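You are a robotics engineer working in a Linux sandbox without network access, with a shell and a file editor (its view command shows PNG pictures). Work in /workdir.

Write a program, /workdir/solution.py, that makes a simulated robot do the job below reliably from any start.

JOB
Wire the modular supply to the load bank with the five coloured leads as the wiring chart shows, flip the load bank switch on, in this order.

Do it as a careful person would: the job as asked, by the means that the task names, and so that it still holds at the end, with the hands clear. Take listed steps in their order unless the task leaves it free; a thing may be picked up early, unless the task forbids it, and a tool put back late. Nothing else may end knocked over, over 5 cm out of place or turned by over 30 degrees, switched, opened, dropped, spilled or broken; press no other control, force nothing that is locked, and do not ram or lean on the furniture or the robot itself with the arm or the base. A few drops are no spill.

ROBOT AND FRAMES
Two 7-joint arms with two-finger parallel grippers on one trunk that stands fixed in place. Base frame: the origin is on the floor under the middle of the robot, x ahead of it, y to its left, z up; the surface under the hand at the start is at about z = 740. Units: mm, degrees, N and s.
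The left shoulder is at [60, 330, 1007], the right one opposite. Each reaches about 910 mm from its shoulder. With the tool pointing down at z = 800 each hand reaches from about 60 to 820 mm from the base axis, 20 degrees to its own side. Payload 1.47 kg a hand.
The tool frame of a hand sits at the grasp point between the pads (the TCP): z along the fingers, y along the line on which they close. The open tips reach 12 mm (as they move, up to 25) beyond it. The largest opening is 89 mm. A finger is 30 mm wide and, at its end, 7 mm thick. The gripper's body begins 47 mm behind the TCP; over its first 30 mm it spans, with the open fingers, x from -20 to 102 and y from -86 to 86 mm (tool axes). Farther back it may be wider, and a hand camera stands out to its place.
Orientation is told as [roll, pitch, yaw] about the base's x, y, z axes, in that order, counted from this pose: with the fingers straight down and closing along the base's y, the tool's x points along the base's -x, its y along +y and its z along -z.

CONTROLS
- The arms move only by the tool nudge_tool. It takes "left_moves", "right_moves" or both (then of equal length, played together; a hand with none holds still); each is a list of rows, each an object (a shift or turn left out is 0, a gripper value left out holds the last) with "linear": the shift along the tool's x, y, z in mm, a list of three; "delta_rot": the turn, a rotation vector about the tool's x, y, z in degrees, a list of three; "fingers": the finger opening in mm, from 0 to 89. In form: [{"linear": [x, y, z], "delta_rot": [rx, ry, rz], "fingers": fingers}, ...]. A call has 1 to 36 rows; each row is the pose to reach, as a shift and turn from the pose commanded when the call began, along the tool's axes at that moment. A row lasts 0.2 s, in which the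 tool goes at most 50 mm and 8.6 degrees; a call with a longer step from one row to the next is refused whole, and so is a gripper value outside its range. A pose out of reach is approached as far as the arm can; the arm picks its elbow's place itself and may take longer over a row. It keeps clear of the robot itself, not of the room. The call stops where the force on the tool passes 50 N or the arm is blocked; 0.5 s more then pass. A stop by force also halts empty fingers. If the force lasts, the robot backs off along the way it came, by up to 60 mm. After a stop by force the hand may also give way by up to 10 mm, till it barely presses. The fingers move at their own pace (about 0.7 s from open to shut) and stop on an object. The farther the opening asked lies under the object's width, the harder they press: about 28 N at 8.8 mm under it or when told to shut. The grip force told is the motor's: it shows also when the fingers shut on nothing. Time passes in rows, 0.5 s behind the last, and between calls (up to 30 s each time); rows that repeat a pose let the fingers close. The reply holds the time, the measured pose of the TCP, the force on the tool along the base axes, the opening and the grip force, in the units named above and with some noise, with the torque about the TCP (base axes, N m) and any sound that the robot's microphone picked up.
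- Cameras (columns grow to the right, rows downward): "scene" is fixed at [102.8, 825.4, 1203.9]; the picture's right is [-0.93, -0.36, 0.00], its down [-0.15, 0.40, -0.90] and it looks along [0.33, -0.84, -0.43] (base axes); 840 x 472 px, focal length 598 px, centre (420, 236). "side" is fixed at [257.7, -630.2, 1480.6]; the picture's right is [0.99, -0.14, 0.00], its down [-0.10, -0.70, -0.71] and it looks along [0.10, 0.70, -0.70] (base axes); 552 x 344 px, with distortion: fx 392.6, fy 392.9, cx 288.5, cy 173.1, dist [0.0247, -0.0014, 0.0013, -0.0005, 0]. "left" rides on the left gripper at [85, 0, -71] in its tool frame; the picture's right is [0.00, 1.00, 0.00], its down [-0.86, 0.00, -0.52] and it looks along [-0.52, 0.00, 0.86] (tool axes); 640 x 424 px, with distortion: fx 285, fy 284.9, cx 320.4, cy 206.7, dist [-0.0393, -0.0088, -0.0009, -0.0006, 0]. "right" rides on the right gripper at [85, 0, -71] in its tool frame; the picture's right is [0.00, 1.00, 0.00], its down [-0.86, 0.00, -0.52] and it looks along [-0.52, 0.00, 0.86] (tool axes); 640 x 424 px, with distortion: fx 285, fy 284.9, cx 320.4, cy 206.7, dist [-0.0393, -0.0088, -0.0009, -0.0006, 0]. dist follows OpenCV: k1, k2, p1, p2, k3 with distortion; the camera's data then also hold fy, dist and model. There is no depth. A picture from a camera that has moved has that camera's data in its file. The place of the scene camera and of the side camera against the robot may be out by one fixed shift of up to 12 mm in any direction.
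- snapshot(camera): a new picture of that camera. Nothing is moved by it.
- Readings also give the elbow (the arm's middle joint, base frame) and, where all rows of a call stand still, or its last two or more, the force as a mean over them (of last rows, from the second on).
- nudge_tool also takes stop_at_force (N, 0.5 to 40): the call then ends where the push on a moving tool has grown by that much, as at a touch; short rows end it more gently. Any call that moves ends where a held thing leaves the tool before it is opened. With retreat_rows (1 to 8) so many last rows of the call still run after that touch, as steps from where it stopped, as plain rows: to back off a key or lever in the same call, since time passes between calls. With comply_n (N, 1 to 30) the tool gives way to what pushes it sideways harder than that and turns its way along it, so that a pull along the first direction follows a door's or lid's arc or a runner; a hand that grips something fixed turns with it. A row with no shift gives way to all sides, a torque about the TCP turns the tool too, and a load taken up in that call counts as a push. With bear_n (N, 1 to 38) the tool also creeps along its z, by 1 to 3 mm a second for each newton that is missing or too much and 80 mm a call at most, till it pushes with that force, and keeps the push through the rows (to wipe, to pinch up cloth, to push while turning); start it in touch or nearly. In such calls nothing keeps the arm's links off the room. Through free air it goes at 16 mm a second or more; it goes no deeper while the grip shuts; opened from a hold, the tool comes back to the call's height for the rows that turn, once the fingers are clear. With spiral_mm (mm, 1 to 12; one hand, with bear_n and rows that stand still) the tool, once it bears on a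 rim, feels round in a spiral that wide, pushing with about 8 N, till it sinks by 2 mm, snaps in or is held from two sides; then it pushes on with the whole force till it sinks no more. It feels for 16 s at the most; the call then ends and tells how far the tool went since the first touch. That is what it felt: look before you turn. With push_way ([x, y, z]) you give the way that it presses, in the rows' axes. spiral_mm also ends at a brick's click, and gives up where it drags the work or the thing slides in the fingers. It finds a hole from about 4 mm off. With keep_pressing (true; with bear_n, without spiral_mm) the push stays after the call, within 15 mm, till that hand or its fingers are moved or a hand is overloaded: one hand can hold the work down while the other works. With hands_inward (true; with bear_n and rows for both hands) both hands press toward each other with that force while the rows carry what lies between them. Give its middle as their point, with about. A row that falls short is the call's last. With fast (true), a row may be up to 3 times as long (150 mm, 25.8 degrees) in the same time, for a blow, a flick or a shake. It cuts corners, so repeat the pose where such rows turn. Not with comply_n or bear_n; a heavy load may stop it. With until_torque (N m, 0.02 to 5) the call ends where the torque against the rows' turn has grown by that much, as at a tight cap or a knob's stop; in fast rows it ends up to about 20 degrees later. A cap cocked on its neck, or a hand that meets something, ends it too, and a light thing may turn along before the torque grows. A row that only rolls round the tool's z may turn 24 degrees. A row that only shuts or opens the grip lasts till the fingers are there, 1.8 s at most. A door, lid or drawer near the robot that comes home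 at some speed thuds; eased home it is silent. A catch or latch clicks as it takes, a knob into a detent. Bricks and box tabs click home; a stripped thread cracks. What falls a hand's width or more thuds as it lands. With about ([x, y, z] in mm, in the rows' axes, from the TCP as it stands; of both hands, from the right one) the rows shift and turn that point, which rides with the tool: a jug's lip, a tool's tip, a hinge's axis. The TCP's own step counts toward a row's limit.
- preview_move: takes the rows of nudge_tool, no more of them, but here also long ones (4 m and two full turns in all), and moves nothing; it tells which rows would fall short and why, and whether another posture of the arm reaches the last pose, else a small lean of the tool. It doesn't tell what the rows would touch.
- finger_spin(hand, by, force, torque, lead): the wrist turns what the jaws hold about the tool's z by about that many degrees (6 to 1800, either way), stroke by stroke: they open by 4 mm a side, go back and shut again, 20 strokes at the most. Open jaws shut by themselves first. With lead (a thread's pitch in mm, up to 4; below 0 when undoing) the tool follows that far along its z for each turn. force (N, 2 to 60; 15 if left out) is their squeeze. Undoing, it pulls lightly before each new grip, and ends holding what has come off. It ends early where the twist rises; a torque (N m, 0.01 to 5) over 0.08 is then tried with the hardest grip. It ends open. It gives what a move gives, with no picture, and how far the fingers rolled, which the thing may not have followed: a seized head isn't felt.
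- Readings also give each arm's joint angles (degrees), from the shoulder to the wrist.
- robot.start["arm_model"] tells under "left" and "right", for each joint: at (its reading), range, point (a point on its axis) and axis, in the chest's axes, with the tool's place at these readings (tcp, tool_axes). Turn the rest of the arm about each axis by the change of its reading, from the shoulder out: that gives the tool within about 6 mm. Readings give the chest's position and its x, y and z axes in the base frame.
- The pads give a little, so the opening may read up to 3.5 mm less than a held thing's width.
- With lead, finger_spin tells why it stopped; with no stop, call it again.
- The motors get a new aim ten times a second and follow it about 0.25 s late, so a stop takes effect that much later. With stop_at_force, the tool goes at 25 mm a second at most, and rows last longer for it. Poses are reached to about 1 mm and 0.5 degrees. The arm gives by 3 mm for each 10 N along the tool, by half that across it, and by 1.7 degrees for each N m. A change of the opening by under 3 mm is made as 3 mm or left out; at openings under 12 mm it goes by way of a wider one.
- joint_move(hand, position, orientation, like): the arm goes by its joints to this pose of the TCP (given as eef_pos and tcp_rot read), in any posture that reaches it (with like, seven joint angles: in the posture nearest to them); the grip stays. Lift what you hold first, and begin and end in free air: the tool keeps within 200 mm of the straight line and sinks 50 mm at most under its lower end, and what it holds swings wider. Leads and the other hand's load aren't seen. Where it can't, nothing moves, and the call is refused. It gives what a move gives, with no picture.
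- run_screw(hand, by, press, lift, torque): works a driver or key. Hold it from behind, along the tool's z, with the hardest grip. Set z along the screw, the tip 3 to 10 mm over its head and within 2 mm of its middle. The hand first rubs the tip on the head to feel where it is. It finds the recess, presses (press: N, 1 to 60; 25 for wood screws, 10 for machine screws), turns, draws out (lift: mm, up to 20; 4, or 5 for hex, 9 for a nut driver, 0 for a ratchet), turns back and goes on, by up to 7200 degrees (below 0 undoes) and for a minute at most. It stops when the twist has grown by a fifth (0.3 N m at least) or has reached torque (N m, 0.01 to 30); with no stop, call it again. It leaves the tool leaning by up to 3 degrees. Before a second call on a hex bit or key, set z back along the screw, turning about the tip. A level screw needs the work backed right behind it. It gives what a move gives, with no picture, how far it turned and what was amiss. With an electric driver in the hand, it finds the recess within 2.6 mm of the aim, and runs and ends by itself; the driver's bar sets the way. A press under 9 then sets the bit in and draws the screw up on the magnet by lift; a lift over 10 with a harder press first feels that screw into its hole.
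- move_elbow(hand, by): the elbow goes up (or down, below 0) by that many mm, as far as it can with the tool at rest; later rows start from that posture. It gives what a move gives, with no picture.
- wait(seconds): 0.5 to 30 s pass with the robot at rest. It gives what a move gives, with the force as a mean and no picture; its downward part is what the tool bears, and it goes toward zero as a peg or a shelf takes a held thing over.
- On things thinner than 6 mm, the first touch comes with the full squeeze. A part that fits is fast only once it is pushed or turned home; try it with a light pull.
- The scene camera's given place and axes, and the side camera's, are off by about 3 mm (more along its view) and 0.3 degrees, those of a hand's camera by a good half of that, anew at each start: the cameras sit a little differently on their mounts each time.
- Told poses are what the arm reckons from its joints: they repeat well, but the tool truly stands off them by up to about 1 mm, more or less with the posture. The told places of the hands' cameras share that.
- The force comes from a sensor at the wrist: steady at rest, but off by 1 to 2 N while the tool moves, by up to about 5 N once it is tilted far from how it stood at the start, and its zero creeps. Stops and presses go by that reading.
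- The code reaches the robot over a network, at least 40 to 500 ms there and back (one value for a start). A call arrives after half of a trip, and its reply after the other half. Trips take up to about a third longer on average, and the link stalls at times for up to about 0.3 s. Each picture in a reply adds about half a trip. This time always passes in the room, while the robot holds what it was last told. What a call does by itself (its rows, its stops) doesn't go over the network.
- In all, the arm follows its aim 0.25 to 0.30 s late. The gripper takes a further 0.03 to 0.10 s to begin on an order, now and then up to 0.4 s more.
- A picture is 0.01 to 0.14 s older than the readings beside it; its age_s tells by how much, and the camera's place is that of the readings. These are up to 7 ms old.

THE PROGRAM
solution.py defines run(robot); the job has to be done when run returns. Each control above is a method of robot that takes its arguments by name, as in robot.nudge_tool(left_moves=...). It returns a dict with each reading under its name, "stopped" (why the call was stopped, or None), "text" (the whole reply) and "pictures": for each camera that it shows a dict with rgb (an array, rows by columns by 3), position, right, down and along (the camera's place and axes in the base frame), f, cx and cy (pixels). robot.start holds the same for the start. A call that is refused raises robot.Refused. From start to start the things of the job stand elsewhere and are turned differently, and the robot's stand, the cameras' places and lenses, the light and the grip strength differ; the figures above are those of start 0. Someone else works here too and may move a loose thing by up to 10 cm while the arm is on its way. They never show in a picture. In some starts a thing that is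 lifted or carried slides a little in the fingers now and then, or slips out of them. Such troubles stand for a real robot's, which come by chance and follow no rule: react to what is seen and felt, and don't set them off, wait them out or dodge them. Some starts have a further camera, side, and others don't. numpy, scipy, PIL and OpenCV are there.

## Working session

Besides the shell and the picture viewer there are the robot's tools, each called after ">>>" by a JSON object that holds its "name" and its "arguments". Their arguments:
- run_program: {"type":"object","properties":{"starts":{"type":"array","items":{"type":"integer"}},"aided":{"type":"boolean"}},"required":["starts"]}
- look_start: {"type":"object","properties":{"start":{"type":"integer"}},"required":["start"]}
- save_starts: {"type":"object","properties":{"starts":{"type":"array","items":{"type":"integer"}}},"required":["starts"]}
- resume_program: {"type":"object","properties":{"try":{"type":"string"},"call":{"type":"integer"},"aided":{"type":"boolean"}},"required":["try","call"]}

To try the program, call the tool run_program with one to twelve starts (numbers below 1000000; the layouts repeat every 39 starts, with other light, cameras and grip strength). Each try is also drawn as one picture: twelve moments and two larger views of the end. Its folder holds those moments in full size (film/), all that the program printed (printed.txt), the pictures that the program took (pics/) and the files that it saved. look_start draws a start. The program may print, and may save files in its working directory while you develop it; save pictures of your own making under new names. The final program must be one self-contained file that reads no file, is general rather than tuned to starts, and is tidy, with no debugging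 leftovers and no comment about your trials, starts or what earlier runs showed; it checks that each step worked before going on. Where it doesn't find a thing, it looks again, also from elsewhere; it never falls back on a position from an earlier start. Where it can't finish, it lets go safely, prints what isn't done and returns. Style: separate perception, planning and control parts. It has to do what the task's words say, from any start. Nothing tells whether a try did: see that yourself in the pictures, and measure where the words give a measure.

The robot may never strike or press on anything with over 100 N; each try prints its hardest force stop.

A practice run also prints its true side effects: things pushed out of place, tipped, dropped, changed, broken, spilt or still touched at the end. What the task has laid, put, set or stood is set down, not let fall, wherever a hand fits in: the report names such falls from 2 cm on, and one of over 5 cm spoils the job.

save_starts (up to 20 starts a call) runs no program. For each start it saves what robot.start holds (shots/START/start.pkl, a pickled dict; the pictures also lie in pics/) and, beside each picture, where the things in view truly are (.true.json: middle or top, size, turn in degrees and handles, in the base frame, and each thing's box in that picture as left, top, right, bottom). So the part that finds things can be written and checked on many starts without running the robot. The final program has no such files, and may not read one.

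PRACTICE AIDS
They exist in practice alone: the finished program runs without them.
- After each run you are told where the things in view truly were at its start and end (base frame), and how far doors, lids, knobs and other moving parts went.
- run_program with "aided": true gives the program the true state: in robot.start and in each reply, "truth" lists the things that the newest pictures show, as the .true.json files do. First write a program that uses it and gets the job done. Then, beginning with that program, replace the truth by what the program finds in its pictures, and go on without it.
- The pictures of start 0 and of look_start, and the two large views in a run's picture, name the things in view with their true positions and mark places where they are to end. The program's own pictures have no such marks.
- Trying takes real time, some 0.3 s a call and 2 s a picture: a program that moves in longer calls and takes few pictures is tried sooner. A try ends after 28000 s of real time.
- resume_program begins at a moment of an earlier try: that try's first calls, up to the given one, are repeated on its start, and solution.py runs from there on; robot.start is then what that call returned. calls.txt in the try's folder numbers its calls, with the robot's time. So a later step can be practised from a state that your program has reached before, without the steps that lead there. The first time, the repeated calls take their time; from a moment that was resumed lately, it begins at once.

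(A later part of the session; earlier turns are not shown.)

```bash
cd /workdir && cat src/b_perception.py
```

```text
# ======================================================================================
# Perception
# ======================================================================================

# Pixel labels; those of the leads' colours are their indices in COLOURS.
RED, ORANGE, YELLOW, BLUE, WHITE, TABLE, DARK, GREY, HIDDEN = range(9)
HUES = {RED: (-6, 40), ORANGE: (-66, -6), YELLOW: (-110, -66), BLUE: (100, 160)}
PLUG_SEEN = 0.45


class Picture:
    """A hand camera's picture, with the camera's and the tool's place."""

    def __init__(self, shot, position, axes, tool, opening, table_chroma=None):
        self.lens, self.position, self.axes, self.tool = shot, position, axes, tool
        self.rgb = cv2.GaussianBlur(shot["rgb"].astype(np.float32), (0, 0), 0.7)
        self.grey = self.rgb.mean(2)
        logs = np.log(self.rgb + 4)
        self.chroma = logs[..., [0, 2]] - logs[..., [1]]
        self.hidden = self.outline([self.from_tool(corners(block))
                                    for block in finger_blocks(opening)], margin=2)
        self.hidden[-22:] = True
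        self.table_chroma = self._table_chroma() if table_chroma is None else table_chroma
        self.labels = self._labels()
        value = self.rgb.max(2) + 1
        self.dimness = np.clip((0.65 - value / cv2.dilate(value, np.ones((7, 7)))) / 0.2, -1, 1)

    def from_tool(self, points):
        return self.tool[:3] + points @ tool_axes(self.tool).T

    def project(self, points):
        local = (points - self.position) @ self.axes.T
        depth = np.maximum(local[..., 2], 1.0)
        x, y = local[..., 0] / depth, local[..., 1] / depth
        k1, k2, p1, p2, k3 = self.lens["dist"]
        r2 = np.minimum(x * x + y * y, 2.5)
        gain = 1 + r2 * (k1 + r2 * (k2 + r2 * k3))
        near = r2 < 2.5
        u = x * gain + near * (2 * p1 * x * y + p2 * (r2 + 2 * x * x))
        v = y * gain + near * (2 * p2 * x * y + p1 * (r2 + 2 * y * y))
        return np.stack([u * self.lens["f"] + self.lens["cx"],
                         v * self.lens["fy"] + self.lens["cy"]], -1)

    def sample(self, image, points):
        u, v = np.moveaxis(self.project(points), -1, 0)
        return ndimage.map_coordinates(image, [v, u], order=1, mode="nearest")

    def labels_at(self, points, labels=None):
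        u, v = np.moveaxis(np.rint(self.project(points)).astype(int), -1, 0)
        height, width = self.labels.shape
        found = (self.labels if labels is None else labels)[v.clip(0, height - 1), u.clip(0, width - 1)]
        return np.where((u >= 0) & (u < width) & (v >= 0) & (v < height), found, HIDDEN)

    def outline(self, solids, margin=0):
        """Mask of the pixels that these convex solids cover."""
        mask = np.zeros(self.grey.shape, np.uint8)
        for solid in solids:
            pixels = np.rint(self.project(solid).clip(-9999, 9999)).astype(np.int32)
            cv2.fillConvexPoly(mask, cv2.convexHull(pixels), 1)
        return cv2.dilate(mask, np.ones((2 * margin + 1,) * 2, np.uint8)) > 0

    def _table_chroma(self):
        """The commonest warm, pale colour: the camera's cast is measured against it."""
        warmth = -self.chroma[..., 1]
        pale = ~self.hidden & (self.grey > 50) & (warmth < 0.5) & (abs(self.chroma[..., 0]) < 0.3)
        warm = pale & (warmth >= np.percentile(warmth[pale], 60))
        return np.median(self.chroma[warm], 0)

    def _labels(self):
        u, v = np.moveaxis(self.chroma - self.table_chroma, -1, 0)
        strength, hue = np.hypot(u, v), np.degrees(np.arctan2(v, u))
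        coolness = 0.92 * v - 0.4 * u
        plain = ((strength < 0.05) & ~self.hidden).astype(np.float32)
        usual = np.median(self.grey[plain > 0]) if plain.any() else 120.0
        spread = lambda image: cv2.blur(cv2.blur(image, (31, 31)), (31, 31))
        light = self.grey / ((spread(self.grey * plain) + 0.02 * usual) / (spread(plain) + 0.02))

        labels = np.where(coolness > 0.055, GREY, TABLE).astype(np.uint8)
        labels[(coolness > 0.095) & (light > 0.55)] = WHITE
        labels[light < 0.5] = DARK
        vivid = (strength > 0.27) & (strength * (self.rgb.max(2) + 4) > 20)
        for label, (low, high) in HUES.items():
            labels[vivid & (hue >= low) & (hue < high)] = label
        near_blue = ndimage.binary_dilation(labels == BLUE, iterations=3)
        labels[(labels == WHITE) & near_blue & (light < 1.15)] = GREY
        labels[self.hidden] = HIDDEN
        return labels


def camera_offset(pictures):
    """How far the camera truly sits from its told place, in tool axes, judged by the fingers.

    The pictures are taken with the fingers fully open, each before another background.
    """
    picture = pictures[0]
    brightest = np.max([other.grey for other in pictures], 0)
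    counts = (10, 8, 4, 4)
    half = np.concatenate([np.linspace(*edge, n) for edge, n in zip(FINGER_EDGES, counts)])
    half_way = np.repeat(FINGER_EDGES[:, 1] - FINGER_EDGES[:, 0], counts, 0)
    points, ways = (np.concatenate([a, a * [1, -1, 1]]) for a in (half, half_way))
    middles = np.sign(points) * [0, 48, 0]
    seen = lambda at, offset: picture.project(picture.from_tool(at - offset))

    offset = np.zeros(3)
    for reach in (14, 4, 2.5):
        pixels = seen(points, offset)
        normals = (seen(points + 0.01 * ways, offset) - pixels)[:, ::-1] * [-1, 1]
        normals *= np.sign(((pixels - seen(middles, offset)) * normals).sum(1))[:, None]
        normals /= np.linalg.norm(normals, axis=1, keepdims=True)
        steps = np.arange(-reach, reach, 0.1)
        probes = pixels[:, None] + steps[:, None] * normals[:, None]
        slopes = np.gradient(ndimage.map_coordinates(brightest, probes.T[::-1]).T, 0.1, axis=1)
        edges, weights = steps[slopes.argmax(1)], np.clip(slopes.max(1) / 15, 0, 1)
        # The fourth unknown is the bias that blur gives to all edges alike.
        misfit = lambda v: weights * (((seen(points, v[:3]) - pixels) * normals).sum(1) + v[3] - edges)
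        offset = optimize.least_squares(misfit, [*offset, 0], loss="cauchy", f_scale=0.4).x[:3]
    return offset


def find_boxes(pictures):
    """The bench frame as [x, y, yaw] in the base frame, or None if the boxes aren't seen."""
    ys = np.linspace(46, 204, 6)
    box = np.concatenate([grid([28, 55], ys, [86]), grid([0], ys, [22, 53, 80])])
    around = np.concatenate([grid([-8, -30], np.linspace(-200, 200, 11), [0]),
                             grid([0], [-225, -25, 0, 25, 225], [0])])
    parts = ((box, {DARK: 1}), (box * [1, -1, 1], {GREY: 1, WHITE: 1}),
             (around, {TABLE: 1, RED: 0, ORANGE: 0, YELLOW: 0, BLUE: 0}))

    def scores(origins, yaw):
        total = 0
        for points, worth in parts:
            table = np.array([worth.get(label, -1) for label in range(HIDDEN)] + [0])
            placed = origins[:, None] + points @ turn(yaw).T
            total = total + np.mean([table[p.labels_at(placed)].mean(1) for p in pictures], 0)
        return total / len(parts)

    origins = grid(np.arange(380, 720, 12), np.arange(-220, 300, 12), [TABLE_HEIGHT])
    yaws = np.arange(-20, 21, 5)
    coarse = np.array([scores(origins, yaw) for yaw in yaws])
    row, column = np.unravel_index(coarse.argmax(), coarse.shape)
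    best, score = climb(lambda v: scores(np.array([[*v[:2], TABLE_HEIGHT]]), v[2])[0],
                        [*origins[column, :2], yaws[row]], [6, 6, 2], halvings=2)
    return best if score > 0.45 else None


def socket_shift(pictures, hand):
    """How far that box's row of sockets lies from its expected place, or None if not seen."""
    def rings(grow):
        y, z = np.add(SOCKET_HALF_SIZE[hand], grow)
        ring = np.concatenate([grid([0], np.linspace(-y, y, 7), [-z, z]),
                               grid([0], [-y, y], np.linspace(-z, z, 5))])
        return (SOCKETS[hand][:, None] + ring).reshape(-1, 3)

    inner, outer = rings(0), rings(2)
    images = [np.log(picture.grey + 10) for picture in pictures]

    def contrast(shifts):
        shifts = np.reshape(shifts, (-1, 1, 3))
        return SIDE[hand] * np.mean([(p.sample(image, inner + shifts) - p.sample(image, outer + shifts)).mean(1)
                                     for p, image in zip(pictures, images)], 0)

    trials = grid(np.arange(-14, 15, 2), np.arange(-14, 15, 2), np.arange(-6, 7, 2))
    rough = trials[contrast(trials).argmax()]
    fit = optimize.minimize(lambda shift: -contrast(shift)[0], rough, method="Nelder-Mead",
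                            options={"initial_simplex": rough + np.vstack([np.zeros(3), np.eye(3)]),
                                     "xatol": 0.02, "fatol": 1.0})
    return fit.x if -fit.fun > 0.12 else None


def read_glyph(picture, centre, up, half_height, light_ink):
    """The character printed round that point, centred and scaled, as a unit vector."""
    steps = np.linspace(-half_height, half_height, 48)
    points = centre - steps[:, None, None] * up - steps[None, :, None] * np.array([0, 1.0, 0])
    ink = picture.sample(picture.grey, points) * (1 if light_ink else -1)
    low, high = np.percentile(ink, [30, 97])
    ink = np.clip((ink - low) / max(high - low, 1), 0, 1).astype(np.float32)
    blobs, _ = ndimage.label(ink > 0.45)
    rows, columns = np.nonzero(blobs == 1 + np.bincount(blobs[10:-10, 10:-10].ravel(), minlength=2)[1:].argmax())
    if len(rows) == 0:
        return np.zeros(256)
    size = int(np.ptp(rows)) + 3
    middle = ((columns.min() + columns.max()) / 2, (rows.min() + rows.max()) / 2)
    glyph = cv2.resize(cv2.getRectSubPix(ink, (size, size), middle), (16, 16), interpolation=cv2.INTER_AREA)
    glyph = cv2.GaussianBlur(glyph, (0, 0), 0.7).ravel()
    glyph -= glyph.mean()
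    return glyph / max(np.linalg.norm(glyph), 1e-6)


def read_label(picture, socket, hand):
    return read_glyph(picture, socket + [0, 0, 27], np.array([0, 0, 1.0]), 12, light_ink=hand == "left")


def read_chart(chart, labels):
    """For each colour, the index of its socket on either box; None if the chart is unclear.

    The characters on the chart are matched with those printed over the sockets.
    """
    up = turn(0, CHART_TILT)[:, 2]
    rows = CHART_FOOT + np.outer(CHART_ROWS, up)
    tiles = (rows[:, None] + [(0, CHART_TILE_Y, 0), (0, -CHART_TILE_Y, 0)]).reshape(-1, 1, 3)
    rim = grid([0], [-18, -15, 15, 18], [-12, 0, 12]) @ turn(0, CHART_TILT).T
    gaps = grid([0], [-15, 0, 15], [-16.8, 16.8]) @ turn(0, CHART_TILT).T
    gaps = np.concatenate([gaps, grid([0], [-23.5, 23.5], [-12, 12]) @ turn(0, CHART_TILT).T])
    fit = lambda shift: (chart.sample(chart.grey, tiles + gaps + shift).mean()
                         - chart.sample(chart.grey, tiles + rim + shift).mean())
    trials = grid([0], np.arange(-16, 17, 2), np.arange(-12, 13, 2)) @ turn(0, CHART_TILT).T
    rows = rows + climb(fit, max(trials, key=fit), [2, 1, 1], halvings=2)[0]

    places = {}
    for hand in HANDS:
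        on_chart = [read_glyph(chart, row + [0, SIDE[hand] * CHART_TILE_Y, 0], up, 13.5, True) for row in rows]
        likeness = np.array(on_chart) @ np.array(labels[hand]).T
        _, places[hand] = optimize.linear_sum_assignment(-likeness)
        if likeness[range(5), places[hand]].min() < 0.55:
            return None

    bar = grid([0], np.r_[-110:-60:5, 65:115:5], [-3, 0, 3]) @ turn(0, CHART_TILT).T
    shares = np.array([np.bincount(chart.labels_at(row + bar), minlength=9)[:5] / len(bar) for row in rows])
    _, colours = optimize.linear_sum_assignment(-shares)
    if np.sort(shares[range(5), colours])[1] < 0.5:
        return None
    return {COLOURS[colour]: {hand: int(places[hand][row]) for hand in HANDS}
            for row, colour in enumerate(colours)}


def _round_part(back, front, back_radius, front_radius):
    angles = np.arange(8) * np.pi / 4
    return np.array([(x, radius * np.cos(a), radius * np.sin(a))
                     for x, radius in ((back, back_radius), (front, front_radius)) for a in angles])


class PlugMatcher:
    """Scores how well a plug of one colour, in some pose near a point, explains the pictures."""

    # Stub of cord, boot, body and nose, from back to front.
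    PARTS = (_round_part(BOOT_END - 10, BOOT_END, CORD_RADIUS, CORD_RADIUS),
             _round_part(BOOT_END, -BODY_HALF[0], 3.2, 5.0),
             corners((-BODY_HALF, BODY_HALF)),
             corners(((BODY_HALF[0], -6.2, -4.4), (NOSE_TIP, 6.2, 4.4))))
    POINTS = np.concatenate(PARTS)
    STARTS = np.cumsum([len(part) for part in PARTS])[:-1]
    SPANS = np.array([(part[:, 0].min(), part[:, 0].max()) for part in PARTS])
    SIZE, REACH = 160, 52.0

    def __init__(self, pictures, colour, near, parts=(0, 1, 2, 3)):
        self.parts = parts
        self.views = [self._view(picture, COLOURS.index(colour), near) for picture in pictures]

    def _view(self, picture, label, near):
        """An enlarged cut-out, as evidence for the lead's colour and for black."""
        labels = picture.labels
        unknown = ((labels <= WHITE) & (labels != label)) | (labels == HIDDEN)
        coloured = np.where(labels == label, 1.0, unknown - 1.0)
        black = np.where(labels == DARK, 1.0, np.where(unknown, 0.0, picture.dimness))
        black[picture.outline([corners(BOXES["left"])], 1) & (labels == DARK)] = 0
        on_bank = picture.outline([corners(BOXES["right"])], 1)
        if label == WHITE:
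            coloured[on_bank & ((labels == WHITE) | (labels == GREY))] = 0
        middle, beside = picture.project(np.array([near, near + picture.axes[0]]))
        zoom = self.SIZE / (2 * self.REACH * np.linalg.norm(beside - middle))
        shift = self.SIZE / 2 - zoom * middle
        cut = lambda image: cv2.warpAffine(image.astype(np.float32), np.c_[zoom * np.eye(2), shift],
                                           (self.SIZE, self.SIZE))
        return picture, zoom, shift, cut(coloured), cut(black)

    def score(self, values):
        """About 1 for a plug in full view at [x, y, z, heading, pitch], and below 0 for none."""
        axes = turn(values[3], values[4])
        points = values[:3] + self.POINTS @ axes.T
        total = 0.0
        for picture, zoom, shift, coloured, black in self.views:
            pixels = np.split(np.rint(16 * (zoom * picture.project(points) + shift)).astype(np.int32), self.STARTS)
            eye = (picture.position - values[:3]) @ axes[:, 0]
            remoteness = np.maximum(self.SPANS[:, 0] - eye, eye - self.SPANS[:, 1])
            canvas = np.zeros((self.SIZE, self.SIZE), np.uint8)
            for part in sorted(self.parts, key=lambda k: -remoteness[k]):
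                cv2.fillConvexPoly(canvas, cv2.convexHull(pixels[part]), 1 + part % 2, shift=4)
            total += coloured[canvas == 1].sum() + 1.5 * black[canvas == 2].sum()
        return total / len(self.views) / (800 * (self.SIZE / (2 * self.REACH)) ** 2)

    def refine(self, plug, steps):
        values, score = climb(self.score, [*plug.centre, plug.heading, plug.pitch], steps)
        return Plug(values[:3], values[3], values[4], score)

    def search(self, near):
        """The best plug lying level round that point, whichever way it heads."""
        headings = sorted(range(0, 360, 20), key=lambda h: -self.score(np.array([*near, h, 0])))
        rough = [climb(self.score, [*near, heading, 0], [4, 4, 0, 12, 0], halvings=2)
                 for heading in (headings[0], headings[0] + 180, headings[2])]
        values, _ = max(rough, key=lambda fit: fit[1])
        return self.refine(Plug(values[:3], values[3]), [1.5, 1.5, 0, 4, 0])


class TableMap:
    """The pixel labels of some pictures, laid out on the table."""

    CELL = 2.0

    def __init__(self, pictures, low=(-520, -660), high=(100, 660), whole=True):
        self.pictures, self.low = pictures, np.array(low, float)
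        xs, ys = (np.arange(a, b, self.CELL) for a, b in zip(low, high))
        points = grid(xs, ys, [4]).reshape(len(xs), len(ys), 3)
        self.labels = np.full(points.shape[:2], HIDDEN, np.uint8)
        nearest = np.full(points.shape[:2], np.inf)
        for picture in pictures:
            fixtures = picture.outline([corners(block) for block in (*BOXES.values(), CHART)], 2)
            labels = picture.labels_at(points, np.where(fixtures, HIDDEN, picture.labels))
            distance = np.linalg.norm(points - picture.position, axis=-1)
            better = (labels != HIDDEN) & (distance < nearest)
            self.labels[better], nearest[better] = labels[better], distance[better]
        self.top = self._table_top() if whole else np.ones(self.labels.shape, bool)

    def _table_top(self):
        """The table is square to the boxes: the longest runs of rows and of columns that show it."""
        def longest_run(shown):
            runs, _ = ndimage.label(ndimage.binary_closing(shown, iterations=8))
            run = (runs > 0) & (runs == np.bincount(runs[runs > 0], minlength=1).argmax())
            return ndimage.binary_erosion(run, iterations=1)

        bare, seen = self.labels == TABLE, self.labels != HIDDEN
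        rows = longest_run(bare.sum(1) > 0.3 * seen.sum(1))
        return np.outer(rows, longest_run(bare[rows].sum(0) > 0.3 * seen[rows].sum(0)))

    def bulky(self):
        """For each cell, the label of the plug body that covers it, or TABLE."""
        bulky = np.full(self.labels.shape, TABLE, np.uint8)
        for label in range(len(COLOURS)):
            bodies = ndimage.binary_opening((self.labels == label) & self.top, iterations=3)
            bulky[ndimage.binary_dilation(bodies, iterations=2)] = label
        return bulky

    def places(self, cells):
        return self.low + self.CELL * np.asarray(cells)

    def read(self, image, places):
        cells = np.rint((np.asarray(places)[..., :2] - self.low) / self.CELL).astype(int)
        return image[tuple(np.moveaxis(cells.clip(0, np.array(image.shape) - 1), -1, 0))]

    def mask(self, colour):
        """The cells of that lead, without specks."""
        mask = (self.labels == COLOURS.index(colour)) & self.top
        blobs, _ = ndimage.label(mask, np.ones((3, 3)))
        return mask & (np.bincount(blobs.ravel())[blobs] >= 10)

    def loose_plugs(self, colour, around=(0, 0), reach=np.inf):
        """Plugs of that colour that lie on the table, the clearest first."""
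        density = ndimage.gaussian_filter(self.mask(colour).astype(float), 5 / self.CELL)
        peaks = np.argwhere((density == ndimage.maximum_filter(density, 11)) & (density > 0.42))
        peaks = peaks[np.linalg.norm(self.places(peaks) - around, axis=1) < reach]
        plugs = []
        for cell in sorted(peaks, key=lambda cell: -density[tuple(cell)])[:6]:
            near = np.array([*self.places(cell), BODY_HALF[2]])
            seeing = [p for p in self.pictures if p.labels_at(near) != HIDDEN]
            if seeing:
                picture = min(seeing, key=lambda p: np.linalg.norm(p.position - near))
                plugs.append(PlugMatcher([picture], colour, near).search(near))
        distinct = []
        for plug in sorted(plugs, key=lambda plug: -plug.score):
            if plug.score > PLUG_SEEN and all(np.linalg.norm(plug.centre - other.centre) > 25 for other in distinct):
                distinct.append(plug)
        return distinct

    def trace(self, colour, start=None, end=None):
        """The cord as points on the table; an end that isn't given is the farthest one seen."""
        mask = self.mask(colour)
        regions, _ = ndimage.label(ndimage.distance_transform_edt(~mask) < 32 / self.CELL)
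        if not mask.any():
            return None
        region = regions == np.bincount(regions[mask]).argmax()
        cells, own = np.argwhere(region), mask[region]
        costs = np.where(self.labels == TABLE, 20.0, 5.0)
        costs[mask] = 1 + 1 / ndimage.distance_transform_edt(mask)[mask]
        tree = cKDTree(self.places(cells))
        pairs = tree.query_pairs(1.5 * self.CELL, output_type="ndarray")
        lengths = np.linalg.norm(cells[pairs[:, 0]] - cells[pairs[:, 1]], axis=1)
        graph = sparse.csr_matrix((lengths * costs[region][pairs].mean(1), pairs.T), (len(cells),) * 2)

        def walk(source):
            distance, previous = sparse.csgraph.dijkstra(graph, False, source, return_predecessors=True)
            return np.where(own, distance, -1).argmax(), previous

        first = walk(own.argmax())[0] if start is None else tree.query(start[:2])[1]
        farthest, previous = walk(first)
        path = [farthest if end is None else tree.query(end[:2])[1]]
        while path[-1] != first:
            path.append(previous[path[-1]])
        cord = ndimage.gaussian_filter1d(self.places(cells[path[::-1]]), 2.5, axis=0, mode="nearest")
        return resampled(cord, CORD_STEP)

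    def lead(self, colour, seated):
        """That lead, or None; seated lists the sockets that already hold a plug of it."""
        plugs = [plug for plug in self.loose_plugs(colour)
                 if not any(np.linalg.norm((plug.centre - socket)[:2]) < 50 for socket in seated)]
        plugs = (plugs[:2 - len(seated)] + [None, None])[:2]
        ends = [plug.at(BOOT_END) for plug in plugs if plug] + [socket - [35, 0, 0] for socket in seated]
        cord = self.trace(colour, *ends)
        if cord is None:
            return None
        if seated and not plugs[0]:
            cord = cord[::-1]
        return Lead(cord, plugs)

    def lies_on(self, leads):
        """Pairs (upper, lower) of colours: where two leads cross, the upper one stays in view."""
        lines = {}
        for colour, lead in leads.items():
            bodies = [np.linspace(plug.at(-12), plug.at(12), 25)[:, :2] for plug in lead.plugs if plug]
            line = np.concatenate([resampled(lead.cord, 1.0), *bodies])
            lines[colour] = line, self.read(self.labels, line) == COLOURS.index(colour)
        shown = {}
        for a, b in itertools.permutations(lines, 2):
            close = cKDTree(lines[b][0]).query(lines[a][0])[0] < 4
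            if close.any():
                shown[a, b] = lines[a][1][close].mean()
        return {(a, b) for a, b in shown if shown[a, b] > shown[b, a] + 0.1}


def plug_in_view(picture, colour, near):
    """The plug of that colour that lies nearest that point in a close picture, or None."""
    local = TableMap([picture], near[:2] - 120, near[:2] + 120, whole=False)
    plugs = local.loose_plugs(colour, near[:2], reach=45)
    return (plugs[0] if plugs else None), local


def plug_in_two_views(earlier, latest, colour, plug):
    """That plug with its height and pitch; None if the two pictures don't agree on it."""
    matcher = PlugMatcher([earlier, latest], colour, plug.centre)
    plug = matcher.refine(matcher.refine(plug, [1, 1, 2, 3, 0]), [1, 1, 1, 2, 6])
    values = np.array([*plug.centre, plug.heading, plug.pitch])
    if plug.centre[2] < -1 or PlugMatcher([latest], colour, plug.centre).score(values) < 0.3:
        return None
    plug.pitch = np.clip(plug.pitch, -20, 20) * (abs(plug.pitch) > 3)
    plug.centre[2] = max(plug.centre[2], BODY_HALF[2] + BODY_HALF[0] * abs(np.sin(np.radians(plug.pitch))))
    return plug


def cord_in_view(picture, colour, near):
    """A point of that cord close to near and the cord's heading there, or None."""
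    local = TableMap([picture], near[:2] - 60, near[:2] + 60, whole=False)
    places = local.places(np.argwhere(local.mask(colour)))
    gaps = np.linalg.norm(places - near[:2], axis=1)
    if len(places) == 0 or gaps.min() > 15:
        return None
    piece = places[np.linalg.norm(places - places[gaps.argmin()], axis=1) < 16]
    return piece.mean(0), heading_of(np.linalg.svd(piece - piece.mean(0))[2][0])


def plug_in_hand(picture, ahead):
    """The held plug, given how far ahead of the TCP its centre is; None if it isn't seen.

    Its height and pitch follow from three edges between black and colour: the front of the
    body, and both ends of the boot.
    """
    expected = picture.from_tool(np.array([-ahead, 0, GRIP_RISE]))
    brightness = np.log(picture.rgb.max(2) + 8)
    angles = np.radians(np.linspace(-40, 40, 7))

    def arc(x, radius):
        return np.c_[np.full(len(angles), x), radius * np.sin(angles), radius * np.cos(angles)]

    across = np.linspace(-4, 4, len(angles))
    coloured = np.array([grid([10.6], across, [7]), arc(-12, 6.0), arc(-22.0, CORD_RADIUS)])
    black = np.array([grid([13.4], across, [7]), arc(-12, 4.0), arc(-19.2, CORD_RADIUS)])

    def contrast(values):
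        points = expected + [0, 0, values[0]] + np.array([coloured, black]) @ turn(picture.tool[5], values[1]).T
        bright, dark = picture.sample(brightness, points).mean(2)
        return np.sqrt((bright - dark).clip(0)).mean()

    rough = max(itertools.product(np.arange(-9, 9.1, 0.75), range(-30, 31, 3)), key=contrast)
    (higher, pitch), score = climb(contrast, rough, [0.4, 1.5])
    return Plug(expected + [0, 0, higher], picture.tool[5], pitch, score) if score > 0.7 else None


def seat_gap(picture, colour, socket):
    """How far that plug stands out of its seat in that socket; None if it isn't in it."""
    home = socket - [BODY_HALF[0], 0, 0]
    matcher = PlugMatcher([picture], colour, home, parts=(1, 2))
    gap = max(np.arange(-3, 12), key=lambda gap: matcher.score(np.array([*home - [gap, 0, 0], 0, 0])))
    plug = matcher.refine(Plug(home - [gap, 0, 0], 0), [0.5, 1, 0, 0, 0])
    return home[0] - plug.centre[0] if plug.score > 0.1 else None


def knob_place(picture):
    """Where the switch's red knob stands on its track, or None."""
    top = grid([-4, 0, 4], np.arange(-5, 6), [6])
    places = np.linspace(KNOB_OFF + [0, 10, 0], KNOB_ON - [0, 10, 0], 45)
    redness = (picture.labels_at(places[:, None] + top) == RED).mean(1)
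    return places[redness > 0.9 * redness.max()].mean(0) if redness.max() > 0.6 else None
```

```bash
cd /workdir && cat src/c_planning.py src/d_control.py
```

```text
# ======================================================================================
# Planning
# ======================================================================================

# A READY grasp can put the plug straight in; the others serve to bring it to a better place.
READY, BODY, CORD = "ready", "body", "cord"
PLUG_OPENING, CORD_OPENING = 26.0, 18.0
CARRY_HEIGHT, TRAVEL_HEIGHT = 84.0, 135.0
HANDS_APART, ROLLING_LEAN = 320.0, 51.0


@dataclass
class End:
    """A loose end of a lead, with the hand that is to plug it in."""
    colour: str
    hand: str
    cord: np.ndarray
    plug: Plug = None
    anchor: np.ndarray = None
    picture: Picture = None

    @property
    def place(self):
        return self.plug.centre if self.plug else np.array([*self.cord[0], BODY_HALF[2]])


@dataclass
class Grasp:
    """A way to take an end: risk tells how much lies in the fingers' way, along how far back they hold."""
    end: End
    kind: str
    hand: str
    tool: np.ndarray
    effort: float
    risk: float
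    along: float

    @property
    def cost(self):
        return self.effort + self.risk

    @property
    def opening(self):
        return CORD_OPENING if self.kind == CORD else PLUG_OPENING

    def backed_off(self, distance):
        return moved(self.tool, -distance * tool_axes(self.tool)[:, 2])


@functools.cache
def hand_points(opening):
    spread = lambda low, high: np.linspace(low, high, int((high - low) // 14) + 2)
    return np.concatenate([grid(*map(spread, low, high)) for low, high in hand_blocks(opening)])


def clearance(tool, opening=PLUG_OPENING):
    """How far the hand stays from the boxes, the switch and the chart in that pose."""
    points = tool[:3] + hand_points(opening) @ tool_axes(tool).T
    return distance_to_blocks(points, (*BOXES.values(), KNOB_TRACK, CHART)).min()


def wrist_yaw(hand, heading):
    """The yaw at which that hand's wrist reaches that heading, or None."""
    yaw = wrapped(heading, around=SIDE[hand] * 120)
    return yaw if -15 <= SIDE[hand] * yaw <= 250 else None


def body_grip(plug, yaw, back=GRIP_BACK, lean=0.0):
    """The tool's pose for holding that plug; a leaning hand keeps its lower tip off the table."""
    tool = pose(plug.at(-back), yaw, plug.pitch * direction(yaw - plug.heading)[0], lean)
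    rise = GRIP_RISE + (0.6 if abs(lean) > 14 else 0)
    return moved(tool, -rise * tool_axes(tool)[:, 2])


def under_fingers(tool, inner, outer, half_width=17):
    """Points under either finger, between these distances from the middle."""
    across = np.arange(inner, outer, 1.5)
    patch = grid(np.arange(-half_width, half_width + 1, 2), np.r_[-across, across], [TIP_REACH])
    return tool[:3] + patch @ tool_axes(tool).T


def is_thing(labels):
    return (labels <= WHITE) | (labels == DARK)


def body_grasps(end, table):
    plug, own = end.plug, COLOURS.index(end.colour)
    if plug is None or plug.centre[2] < 2:
        return
    for reverse, lean, back in itertools.product((0, 180), (0, -10, 10, -18, 18), (GRIP_BACK, 18, -4, -16)):
        yaw = wrist_yaw(end.hand, plug.heading + reverse)
        if yaw is None:
            continue
        tool = body_grip(plug, yaw, back, lean)
        ready = not reverse and not lean and back == GRIP_BACK
        effort = 0 if ready else 1.2 + 0.01 * abs(lean) + 0.01 * abs(back - GRIP_BACK)
        tips = under_fingers(tool, 12, 21)
        plugs = table.read(table.bulky, tips)
        risk = 2.5 * is_thing(table.read(table.labels, tips)).mean() + 20 * ((plugs != TABLE) & (plugs != own)).mean()
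        if plug.centre[2] < 10:
            body = np.array([plug.at(along) for along in np.arange(-11, 12) if abs(along + back) < 17])
            on_top = table.read(table.labels, body[:, None] + np.outer([-5, 0, 5], direction(plug.heading + 90)))
            risk += min(2.5, 20 * ((on_top <= WHITE) & (on_top != own)).mean())
        if back != GRIP_BACK:
            behind = np.array([plug.at(along) for along in np.arange(-back - 16, -back + 17)])
            across = table.read(table.labels, behind[:, None] + np.outer([-10, 10], direction(plug.heading + 90)))
            risk += min(2.5, 12 * ((across <= WHITE) & (across != own)).mean())
        yield Grasp(end, READY if ready else BODY, end.hand, tool, effort, risk, back)


def cord_grasps(end, table):
    cord, own = end.cord, COLOURS.index(end.colour)
    for index, askew, reverse in itertools.product(range(6, len(cord) - 8, 2), (0, -11, 11, -22, 22), (0, 180)):
        along, piece = index * CORD_STEP, cord[index - 4:index + 5]
        if end.anchor is not None and np.linalg.norm(cord[index] - end.anchor[:2]) < 110:
            continue
        hand = end.hand if SIDE[end.hand] * cord[index, 1] > -60 else other_hand(end.hand)
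        yaw = wrist_yaw(hand, heading_of(piece[0] - piece[-1]) + askew + reverse)
        if yaw is None:
            continue
        tool = pose((*cord[index], TIP_REACH), yaw)
        if not table.read(table.top, tool[:3] - [15, 0, 0]):
            continue
        between = table.read(table.labels, under_fingers(tool, 0.7, 7))
        effort = 1.6 + 0.004 * along + 0.002 * abs(abs(yaw) - 90) + 0.01 * abs(askew)
        effort += 0.01 * max(0, 130 - (len(cord) - index) * CORD_STEP)
        risk = (16 * is_thing(table.read(table.labels, under_fingers(tool, 7, 19))).mean()
                + 16 * (is_thing(between) & (between != own)).mean()
                + 10 * (table.read(table.bulky, under_fingers(tool, 16, 25, 10)) != TABLE).mean()
                + 2 * (table.read(table.labels, piece) != own).mean())
        yield Grasp(end, CORD, hand, tool, effort, risk, along)


def best_grasp(grasps, failures):
    """The cheapest grasp that has room; each failure of a like one at the same place counts against it."""
    def cost(grasp):
        return grasp.cost + sum(1.5 if failed.kind == grasp.kind else 0.3 for failed in failures
                                if failed.end.colour == grasp.end.colour
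                                and np.linalg.norm(failed.tool[:3] - grasp.tool[:3]) < 14)
    return next((grasp for grasp in sorted(grasps, key=cost) if clearance(grasp.tool, grasp.opening) > 3), None)


def awkwardness(end, plug, table):
    """How hard it would be to take that end's plug if it lay like this."""
    yaw = wrist_yaw(end.hand, plug.heading)
    tool = body_grip(plug, plug.heading)
    around = plug.centre + grid(np.arange(-36, 33, 4), np.arange(-28, 29, 4), [0]) @ turn(plug.heading).T
    labels = table.read(table.labels, around)
    margin = plug.centre + grid([-45, 45], [-45, 45], [0])
    return (2.0 * (yaw is None) + np.clip((14 - clearance(tool)) / 10, 0, None) ** 0.5 * 2
            + 12 * ((labels <= WHITE) & (labels != COLOURS.index(end.colour))).mean()
            + 8 * (~table.read(table.top, margin)).mean()
            + max(0, plug.centre[0] + 30) / 50 + max(0, -SIDE[end.hand] * plug.centre[1]) / 60
            + max(0, abs(plug.centre[1]) - 400) / 60)


def resting_place(end, plug, table):
    """A clear place near by to lay a held plug, with a heading that suits its hand."""
    natural = wrapped(SIDE[end.hand] * 70 - plug.heading)
    headings = {plug.heading, plug.heading + np.clip(natural, -60, 60)}
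    far_end = end.cord[-1] if end.anchor is None else end.anchor[:2]
    span = max(CORD_LENGTH - 20, np.linalg.norm(plug.centre[:2] - far_end))

    def cost(other):
        stretch = max(0, np.linalg.norm(other.centre[:2] - far_end) - span)
        return (awkwardness(end, other, table) + np.linalg.norm(other.centre - plug.centre) / 120
                + stretch / (60 if end.anchor is None else 3) + abs(other.heading - plug.heading) / 150)

    shifts = grid(np.arange(-120, 121, 15), np.arange(-90, 91, 30), [0])
    return min((Plug(np.array([*plug.centre[:2], BODY_HALF[2]]) + shift, heading)
                for shift in shifts for heading in headings), key=cost)


def rolling_poses(plug, yaw, back):
    """Poses that rest a plug, held on its side, so far over on its edge that it will fall flat."""
    on_edge = Plug(plug.centre + [0, 0, 1], plug.heading)
    poses = [body_grip(on_edge, yaw, back, lean) for lean in (-ROLLING_LEAN, ROLLING_LEAN)]
    return sorted((tool for tool in poses if clearance(tool) > 8), key=lambda tool: -tool_axes(tool)[0, 2])


def tow_shift(grasp, table):
    """The pull on a held cord that brings its plug to the best place, as it trails behind."""
    end = grasp.end
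    trailing = end.cord[:int(grasp.along / CORD_STEP) + 1][::-1]
    tip = trailing[-1] + 21 * (trailing[-1] - trailing[-4]) / np.linalg.norm(trailing[-1] - trailing[-4])
    line = resampled(np.vstack([trailing, end.plug.centre[:2] if end.plug else tip]), 1.0)
    chain = line[np.linspace(0, len(line) - 1, round(len(line) / 75) + 1 + (len(line) < 38)).astype(int)]
    links = np.linalg.norm(np.diff(chain, axis=0), axis=1)
    away = heading_of(chain[0] - chain[1])
    shifts = np.array([length * direction(away + angle)[:2] for length in (50, 80, 110, 140, 170, 200)
                       for angle in range(-90, 91, 15)])
    chains = np.repeat(chain[None], len(shifts), 0)
    for share in np.linspace(0, 1, 30):
        chains[:, 0] = chain[0] + share * shifts
        for k, link in enumerate(links):
            lag = chains[:, k + 1] - chains[:, k]
            chains[:, k + 1] = chains[:, k] + link * lag / np.linalg.norm(lag, axis=1, keepdims=True)

    def cost(k):
        target = moved(grasp.tool, (*shifts[k], 0))
        if min(clearance(moved(grasp.tool, (*share * shifts[k], 0)), CORD_OPENING) for share in (0.15, 0.3, 0.5, 1)) < 2:
            return np.inf
        if not table.read(table.top, target[:3] - [50, 0, 0]) or SIDE[grasp.hand] * target[1] < -170:
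            return np.inf
        if end.anchor is not None and np.linalg.norm((target[:3] - end.anchor)[:2]) > CORD_LENGTH - grasp.along:
            return np.inf
        plug = Plug(np.array([*chains[k, -1], BODY_HALF[2]]), heading_of(chains[k, -1] - chains[k, -2]))
        return awkwardness(end, plug, table) + np.linalg.norm(shifts[k]) / 120

    costs = [cost(k) for k in range(len(shifts))]
    return shifts[np.argmin(costs)] if np.isfinite(min(costs)) else None


def loose_ends(colour, lead, open_hands, anchor):
    """The lead's loose ends; of two, the one more to the left goes to the supply."""
    if len(open_hands) == 1:
        return [End(colour, open_hands[0], lead.cord, lead.plugs[0], anchor)]
    ends = [End(colour, None, lead.cord, lead.plugs[0]), End(colour, None, lead.cord[::-1], lead.plugs[1])]
    ends.sort(key=lambda end: -end.place[1])
    for end, hand in zip(ends, HANDS):
        end.hand = hand
    return ends


def finished_loop(sockets):
    """About where a cord will lie once it joins these two sockets."""
    middle, half = np.mean(sockets, 0), abs(sockets[0][1] - sockets[1][1]) / 2
    depth = np.sqrt(2 * (CORD_LENGTH / np.pi) ** 2 - half ** 2)
    angles = np.linspace(0, np.pi, 80)
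    return np.stack([-33 - depth * np.sin(angles), middle[1] + half * np.cos(angles)], 1)


def overhangs(end, table):
    """Whether that end lies at the table's edge or hangs over it."""
    return not table.read(table.top, end.place + grid([-18, 18], [-18, 18], [0])).all()


def next_colour(ends, loops, lies_on, table, failures, setbacks):
    """The lead to do next: one that might fall, else upper ones and those that are free to be
    taken, but none whose loop would bury a loose plug."""
    def hindrance(end):
        grasp = best_grasp([*body_grasps(end, table), *cord_grasps(end, table)], failures)
        return min(grasp.risk, 3) if grasp else 3

    def cramped(end):
        return end.plug is not None and clearance(body_grip(end.plug, end.plug.heading)) < 3

    def harm(first, later):
        buried = sum(np.exp(-(np.linalg.norm(loops[first] - end.place[:2], axis=1).min() / 28) ** 2)
                     for end in ends[later])
        nearer = ends[later][0].cord[:, 0].mean() > ends[first][0].cord[:, 0].mean()
        return (2.0 * ((later, first) in lies_on) + 2.0 * buried + 0.7 * nearer
                + 1.2 * any(map(cramped, ends[later])) + 1.5 * (len(ends[later]) < len(ends[first])))

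    def reluctance(colour):
        return (2.0 * max(0, max(map(hindrance, ends[colour])) - 0.5) + 1.0 * max(0, setbacks[colour] - 3)
                - 12 * any(overhangs(end, table) for end in ends[colour]))

    harms = {pair: harm(*pair) for pair in itertools.permutations(ends, 2)}
    firsts = {colour: reluctance(colour) for colour in ends}
    return min(itertools.permutations(ends),
               key=lambda order: firsts[order[0]] + sum(harms[pair] for pair in itertools.combinations(order, 2)))[0]


def view_from_above(hand, place, heading):
    """A pose that puts the hand's camera nearly straight over that place."""
    yaws = [wrist_yaw(hand, heading), wrist_yaw(hand, heading + 180)]
    yaw = next(yaw for yaw in yaws if yaw is not None)
    views = [pose((*(place + ahead * direction(yaw))[:2], TRAVEL_HEIGHT), yaw) for ahead in (55, 25, 0)]
    return next((view for view in views if clearance(view) > 8), moved(views[-1], (-60, 0, 0)))


def entry_pose(plug, tool, socket):
    """The tool's pose that puts the held plug's nose level at the socket's mouth, or None."""
    pitch = np.clip(tool[4] - plug.pitch, -15, 5)
    if abs(plug.pitch + pitch - tool[4]) > 6:
        return None
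    nose = turn(0, pitch - tool[4]) @ turn(-tool[5]) @ (plug.at(NOSE_TIP) - tool[:3])
    entry = pose(socket - nose * [1, 0, 1], pitch=pitch)
    # A hand that would brush the neighbouring plugs uses some of the socket's play.
    return moved(entry, (0, 0, np.clip(socket[2] + GRIP_RISE - entry[2], 0, 1.2)))


def carry_path(tool, socket):
    """From a grasp on the table to just above and before the socket, low over the other leads."""
    lifted = moved(tool, -12 * direction(tool[5]))
    lifted[0], lifted[2] = min(lifted[0], -50), CARRY_HEIGHT
    hover = pose((socket[0] - GRIP_BACK - NOSE_TIP - 16, socket[1], CARRY_HEIGHT))
    return [moved(tool, (0, 0, 14)), lifted, hover]


# ======================================================================================
# Control
# ======================================================================================

ROW_SHIFT, ROW_TURN, MAX_ROWS = 45.0, 7.5, 36
TOUCH_FORCE, SNAG_FORCE, PUSH_FORCE = 4.0, 10.0, 41.0


class Rig:
    """The two arms and their cameras, in the bench frame."""

    def __init__(self, robot):
        self.robot, self.reply, self.sounds = robot, robot.start, ""
        self.origin, self.yaw = np.zeros(3), 0.0
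        self.camera_offsets = {hand: np.zeros(3) for hand in HANDS}
        self.table_chroma = dict.fromkeys(HANDS)
        self.postures = {}
        self.aims = {hand: np.zeros(6) for hand in HANDS}
        self._aim_where_it_is(HANDS)

    def set_frame(self, origin, yaw):
        """Go on in the frame that has this origin and yaw in the present one."""
        for hand, aim in self.aims.items():
            self.aims[hand] = pose((aim[:3] - origin) @ turn(yaw), aim[5] - yaw, aim[4], aim[3])
        self.origin, self.yaw = self.origin + turn(self.yaw) @ origin, self.yaw + yaw

    def tool(self, hand):
        lean, pitch, yaw = self.reply[f"{hand}_tcp_rot"]
        position = (self.reply[f"{hand}_eef_pos"] - self.origin) @ turn(self.yaw)
        return pose(position, wrapped(yaw - self.yaw, self.aims[hand][5]), pitch, lean)

    def force(self, hand):
        return np.array(self.reply[f"{hand}_contact_force"]) @ turn(self.yaw)

    def width(self, hand):
        return self.reply[f"{hand}_width"]

    def listen(self):
        self.sounds = ""

    def latched(self):
        """Whether a plug was heard to snap in, and not to pop out again, since listen."""
        return self.sounds.rfind("snap") > self.sounds.rfind("pop")

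    def look(self, hand):
        shot, tool = self.robot.snapshot(camera=hand)["pictures"][hand], self.tool(hand)
        position = (shot["position"] - self.origin) @ turn(self.yaw) + tool_axes(tool) @ self.camera_offsets[hand]
        axes = np.array([shot["right"], shot["down"], shot["along"]]) @ turn(self.yaw)
        return Picture(shot, position, axes, tool, self.width(hand), self.table_chroma[hand])

    def move(self, paths, fingers=None, guard=None, hold=0):
        """Lead the hands through their lists of poses together; False if they were stopped.

        fingers maps hands to openings, and guard is the rise in force that ends the move.
        """
        hands, fingers = list(paths), fingers or {}
        rows = self._rows(paths)
        rows += [rows[-1]] * hold
        while rows:
            turned = [abs(row[:, 3:] - [self.aims[hand][3:] for hand in hands]).max() for row in rows]
            count = min([MAX_ROWS, len(rows)] + [k for k, angle in enumerate(turned) if angle > 140])
            part, rows = rows[:count], rows[count:]
            arguments = {f"{hand}_moves": [self._step(hand, row[k], fingers.get(hand)) for row in part]
                         for k, hand in enumerate(hands)}
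            self.reply = self.robot.nudge_tool(**arguments, **({"stop_at_force": guard} if guard else {}))
            self.sounds += " ".join(line for line in self.reply["text"].splitlines() if line.startswith("heard"))
            if not self.reply["stopped"]:
                self.aims.update(zip(hands, part[-1]))
                continue
            self._aim_where_it_is(hands)
            if "left the tool" not in self.reply["stopped"]:
                return False
            # One hand has lost what it held; the move goes on, and the caller sees the empty grip.
            here = np.array([self.aims[hand] for hand in hands])
            rest = part[np.argmin([abs(row - here).sum() for row in part]):] + rows
            rows = self._rows({hand: [row[k] for row in rest] for k, hand in enumerate(hands)})
        return True

    def go(self, hand, *path, fingers=None, **options):
        return self.move({hand: path}, {hand: fingers}, **options)

    def shift(self, hand, shift, **options):
        return self.go(hand, moved(self.aims[hand], shift), **options)

    def travel(self, paths, fingers=None):
        """A move through free air; True if the hands arrived."""
        self.move(paths, fingers, hold=1)
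        astray = [hand for hand in paths if np.linalg.norm((self.tool(hand) - self.aims[hand])[:3]) > 2.5]
        self._aim_where_it_is(astray)
        return all(np.linalg.norm((self.tool(hand) - path[-1])[:3]) < 6 for hand, path in paths.items())

    def grip(self, hand, opening):
        self.go(hand, self.aims[hand], fingers=opening, hold=2)
        return self.width(hand)

    def reaches(self, hand, *path):
        reply = self.robot.preview_move(**{f"{hand}_moves": [self._step(hand, tool, None) for tool in path]})
        print(reply)
        return True

    def trim(self, hand, target):
        """Take out what the arm is off that pose by its own reading."""
        error = (target - self.tool(hand))[:3]
        if 0.5 < np.linalg.norm(error) < 4:
            self.shift(hand, error, hold=1)

    def keep_posture(self, hand):
        """In free air, undo the elbow's drift since the first call of this at the same pose."""
        angles = np.array(self.reply[f"{hand}_joint angles"])
        usual = self.postures.setdefault(hand, angles)
        if abs(angles - usual).max() > 15:
            with contextlib.suppress(self.robot.Refused):
                self.reply = self.robot.joint_move(hand=hand, position=self.reply[f"{hand}_eef_pos"],
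                                                   orientation=self.reply[f"{hand}_tcp_rot"], like=usual.tolist())
                self._aim_where_it_is([hand])

    def _aim_where_it_is(self, hands):
        self.aims.update({hand: self.tool(hand) for hand in hands})

    def _rows(self, paths):
        rows, last = [], np.array([self.aims[hand] for hand in paths])
        for waypoint in np.stack(list(paths.values()), 1):
            change = waypoint - last
            count = max(1, np.linalg.norm(change[:, :3], axis=1).max() / ROW_SHIFT,
                        np.linalg.norm(change[:, 3:], axis=1).max() / ROW_TURN)
            rows += list(np.linspace(last, waypoint, int(np.ceil(count)) + 1)[1:])
            last = waypoint
        return rows

    def _step(self, hand, target, opening):
        axes = tool_axes(self.aims[hand])
        row = {"linear": ((target - self.aims[hand])[:3] @ axes).tolist(),
               "delta_rot": Rotation.from_matrix(axes.T @ tool_axes(target)).as_rotvec(degrees=True).tolist()}
        return row if opening is None else {**row, "fingers": float(opening)}


def rise(rig, hand):
    """Draw the hand back along its fingers, then up to where it may travel."""
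    tool = rig.aims[hand]
    if tool[2] < TRAVEL_HEIGHT - 5:
        backed = moved(tool, -30 * tool_axes(tool)[:, 2])
        rig.travel({hand: [backed, pose((*backed[:2], max(TRAVEL_HEIGHT, backed[2])), tool[5])]})


def close_on(rig, grasp):
    """From just above, go down and grip; returns the width held, or None if the way is blocked."""
    hand, target = grasp.hand, grasp.tool
    if grasp.kind == CORD:
        rig.go(hand, grasp.backed_off(-2.5), guard=TOUCH_FORCE)
        if rig.tool(hand)[2] > target[2] + 3:
            return None
        rig.shift(hand, (0, 0, 0.3))
    elif rig.go(hand, target, guard=TOUCH_FORCE, hold=1):
        rig.trim(hand, target)
    elif rig.tool(hand)[2] > target[2] + 4:
        return None
    return rig.grip(hand, 0)


def lower_to(rig, hand, target, lift=22.0):
    """Carry what is held to that pose and lower it till it rests; where it snags, lower it there."""
    here = rig.aims[hand]
    slope = (target - here)[:3] * np.clip((lift - 22) / 160, 0, 0.25)
    path = [moved(here, (0, 0, 22)), moved(here, slope + [0, 0, lift]),
            moved(target, -slope + [0, 0, lift]), moved(target, (0, 0, 22))]
    if rig.go(hand, *path, guard=SNAG_FORCE):
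        rig.go(hand, target, guard=TOUCH_FORCE)
    else:
        rig.shift(hand, (0, 0, target[2] - rig.aims[hand][2]), guard=TOUCH_FORCE)


def set_down(rig, hand, target, opening, lift=22.0):
    lower_to(rig, hand, target, lift)
    rig.grip(hand, opening)
    rise(rig, hand)


def roll_over(rig, hand, target):
    """Rest the held plug on its edge, and draw the loosened fingers off sideways to tip it flat."""
    lower_to(rig, hand, target)
    rig.shift(hand, (0, 0, 1.5), fingers=19, hold=3)
    rig.shift(hand, -32 * tool_axes(target)[:, 2] * [1, 1, 0], guard=SNAG_FORCE)
    rig.shift(hand, (0, 0, 8), fingers=PLUG_OPENING, hold=2)
    rise(rig, hand)


def push_home(rig, hand, entry):
    """From a first touch, push along x till the plug snaps in; returns how far it went in.

    The push goes in steps, between which the hand gives way across it and keeps its angles.
    """
    touched, limited = rig.tool(hand)[0], 0
    while not rig.latched() and limited < 3 and rig.aims[hand][0] < touched + 40:
        force, tool = rig.force(hand), rig.tool(hand)
        if -force[0] > 18 and tool[0] < touched + 1.1:
            break
        step = np.clip((PUSH_FORCE + force[0]) / 1.8, 0.5, 4.5)
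        limited += step < 3
        change = [step, 0.15 * force[1], 0.25 * force[2] + 0.25 * step, *(entry - tool)[3:]]
        rig.go(hand, rig.aims[hand] + change, hold=1)
    # The push is taken off, so that the hand doesn't spring forward when it lets go.
    tool = rig.tool(hand)
    rig.go(hand, pose(tool[:3] + [2, 0, 0], pitch=entry[4]), hold=1)
    return tool[0] - touched


def flip_switch(rig, hand, knob):
    """Push the knob along its track with the shut fingers, till it clicks over or stops."""
    beside = pose(knob + [0, 27, 22])
    rig.travel({hand: [moved(beside, (0, 0, 45))]}, {hand: 0})
    rig.grip(hand, 0)
    rig.go(hand, beside, guard=TOUCH_FORCE)
    rig.listen()
    for _ in range(16):
        rig.shift(hand, (0, -4, 0), hold=1)
        push, at_end = rig.force(hand)[1], rig.tool(hand)[1] < KNOB_ON[1] + 23
        if push > PUSH_FORCE - 5 or (push > 3 and (at_end or "click" in rig.sounds)):
            break
    rig.go(hand, moved(rig.tool(hand), (0, 5, 0)))
    rig.shift(hand, (0, 0, 50))


def let_go(rig, hand):
    """Lower whatever the hand still holds till it rests, and open."""
    if 2 < rig.width(hand) < PLUG_OPENING - 4 and rig.reply[f"{hand}_grip_force"] > 10:
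        rig.shift(hand, (0, 0, TIP_REACH - rig.aims[hand][2]), guard=TOUCH_FORCE)
        rig.grip(hand, PLUG_OPENING)
    rise(rig, hand)
```

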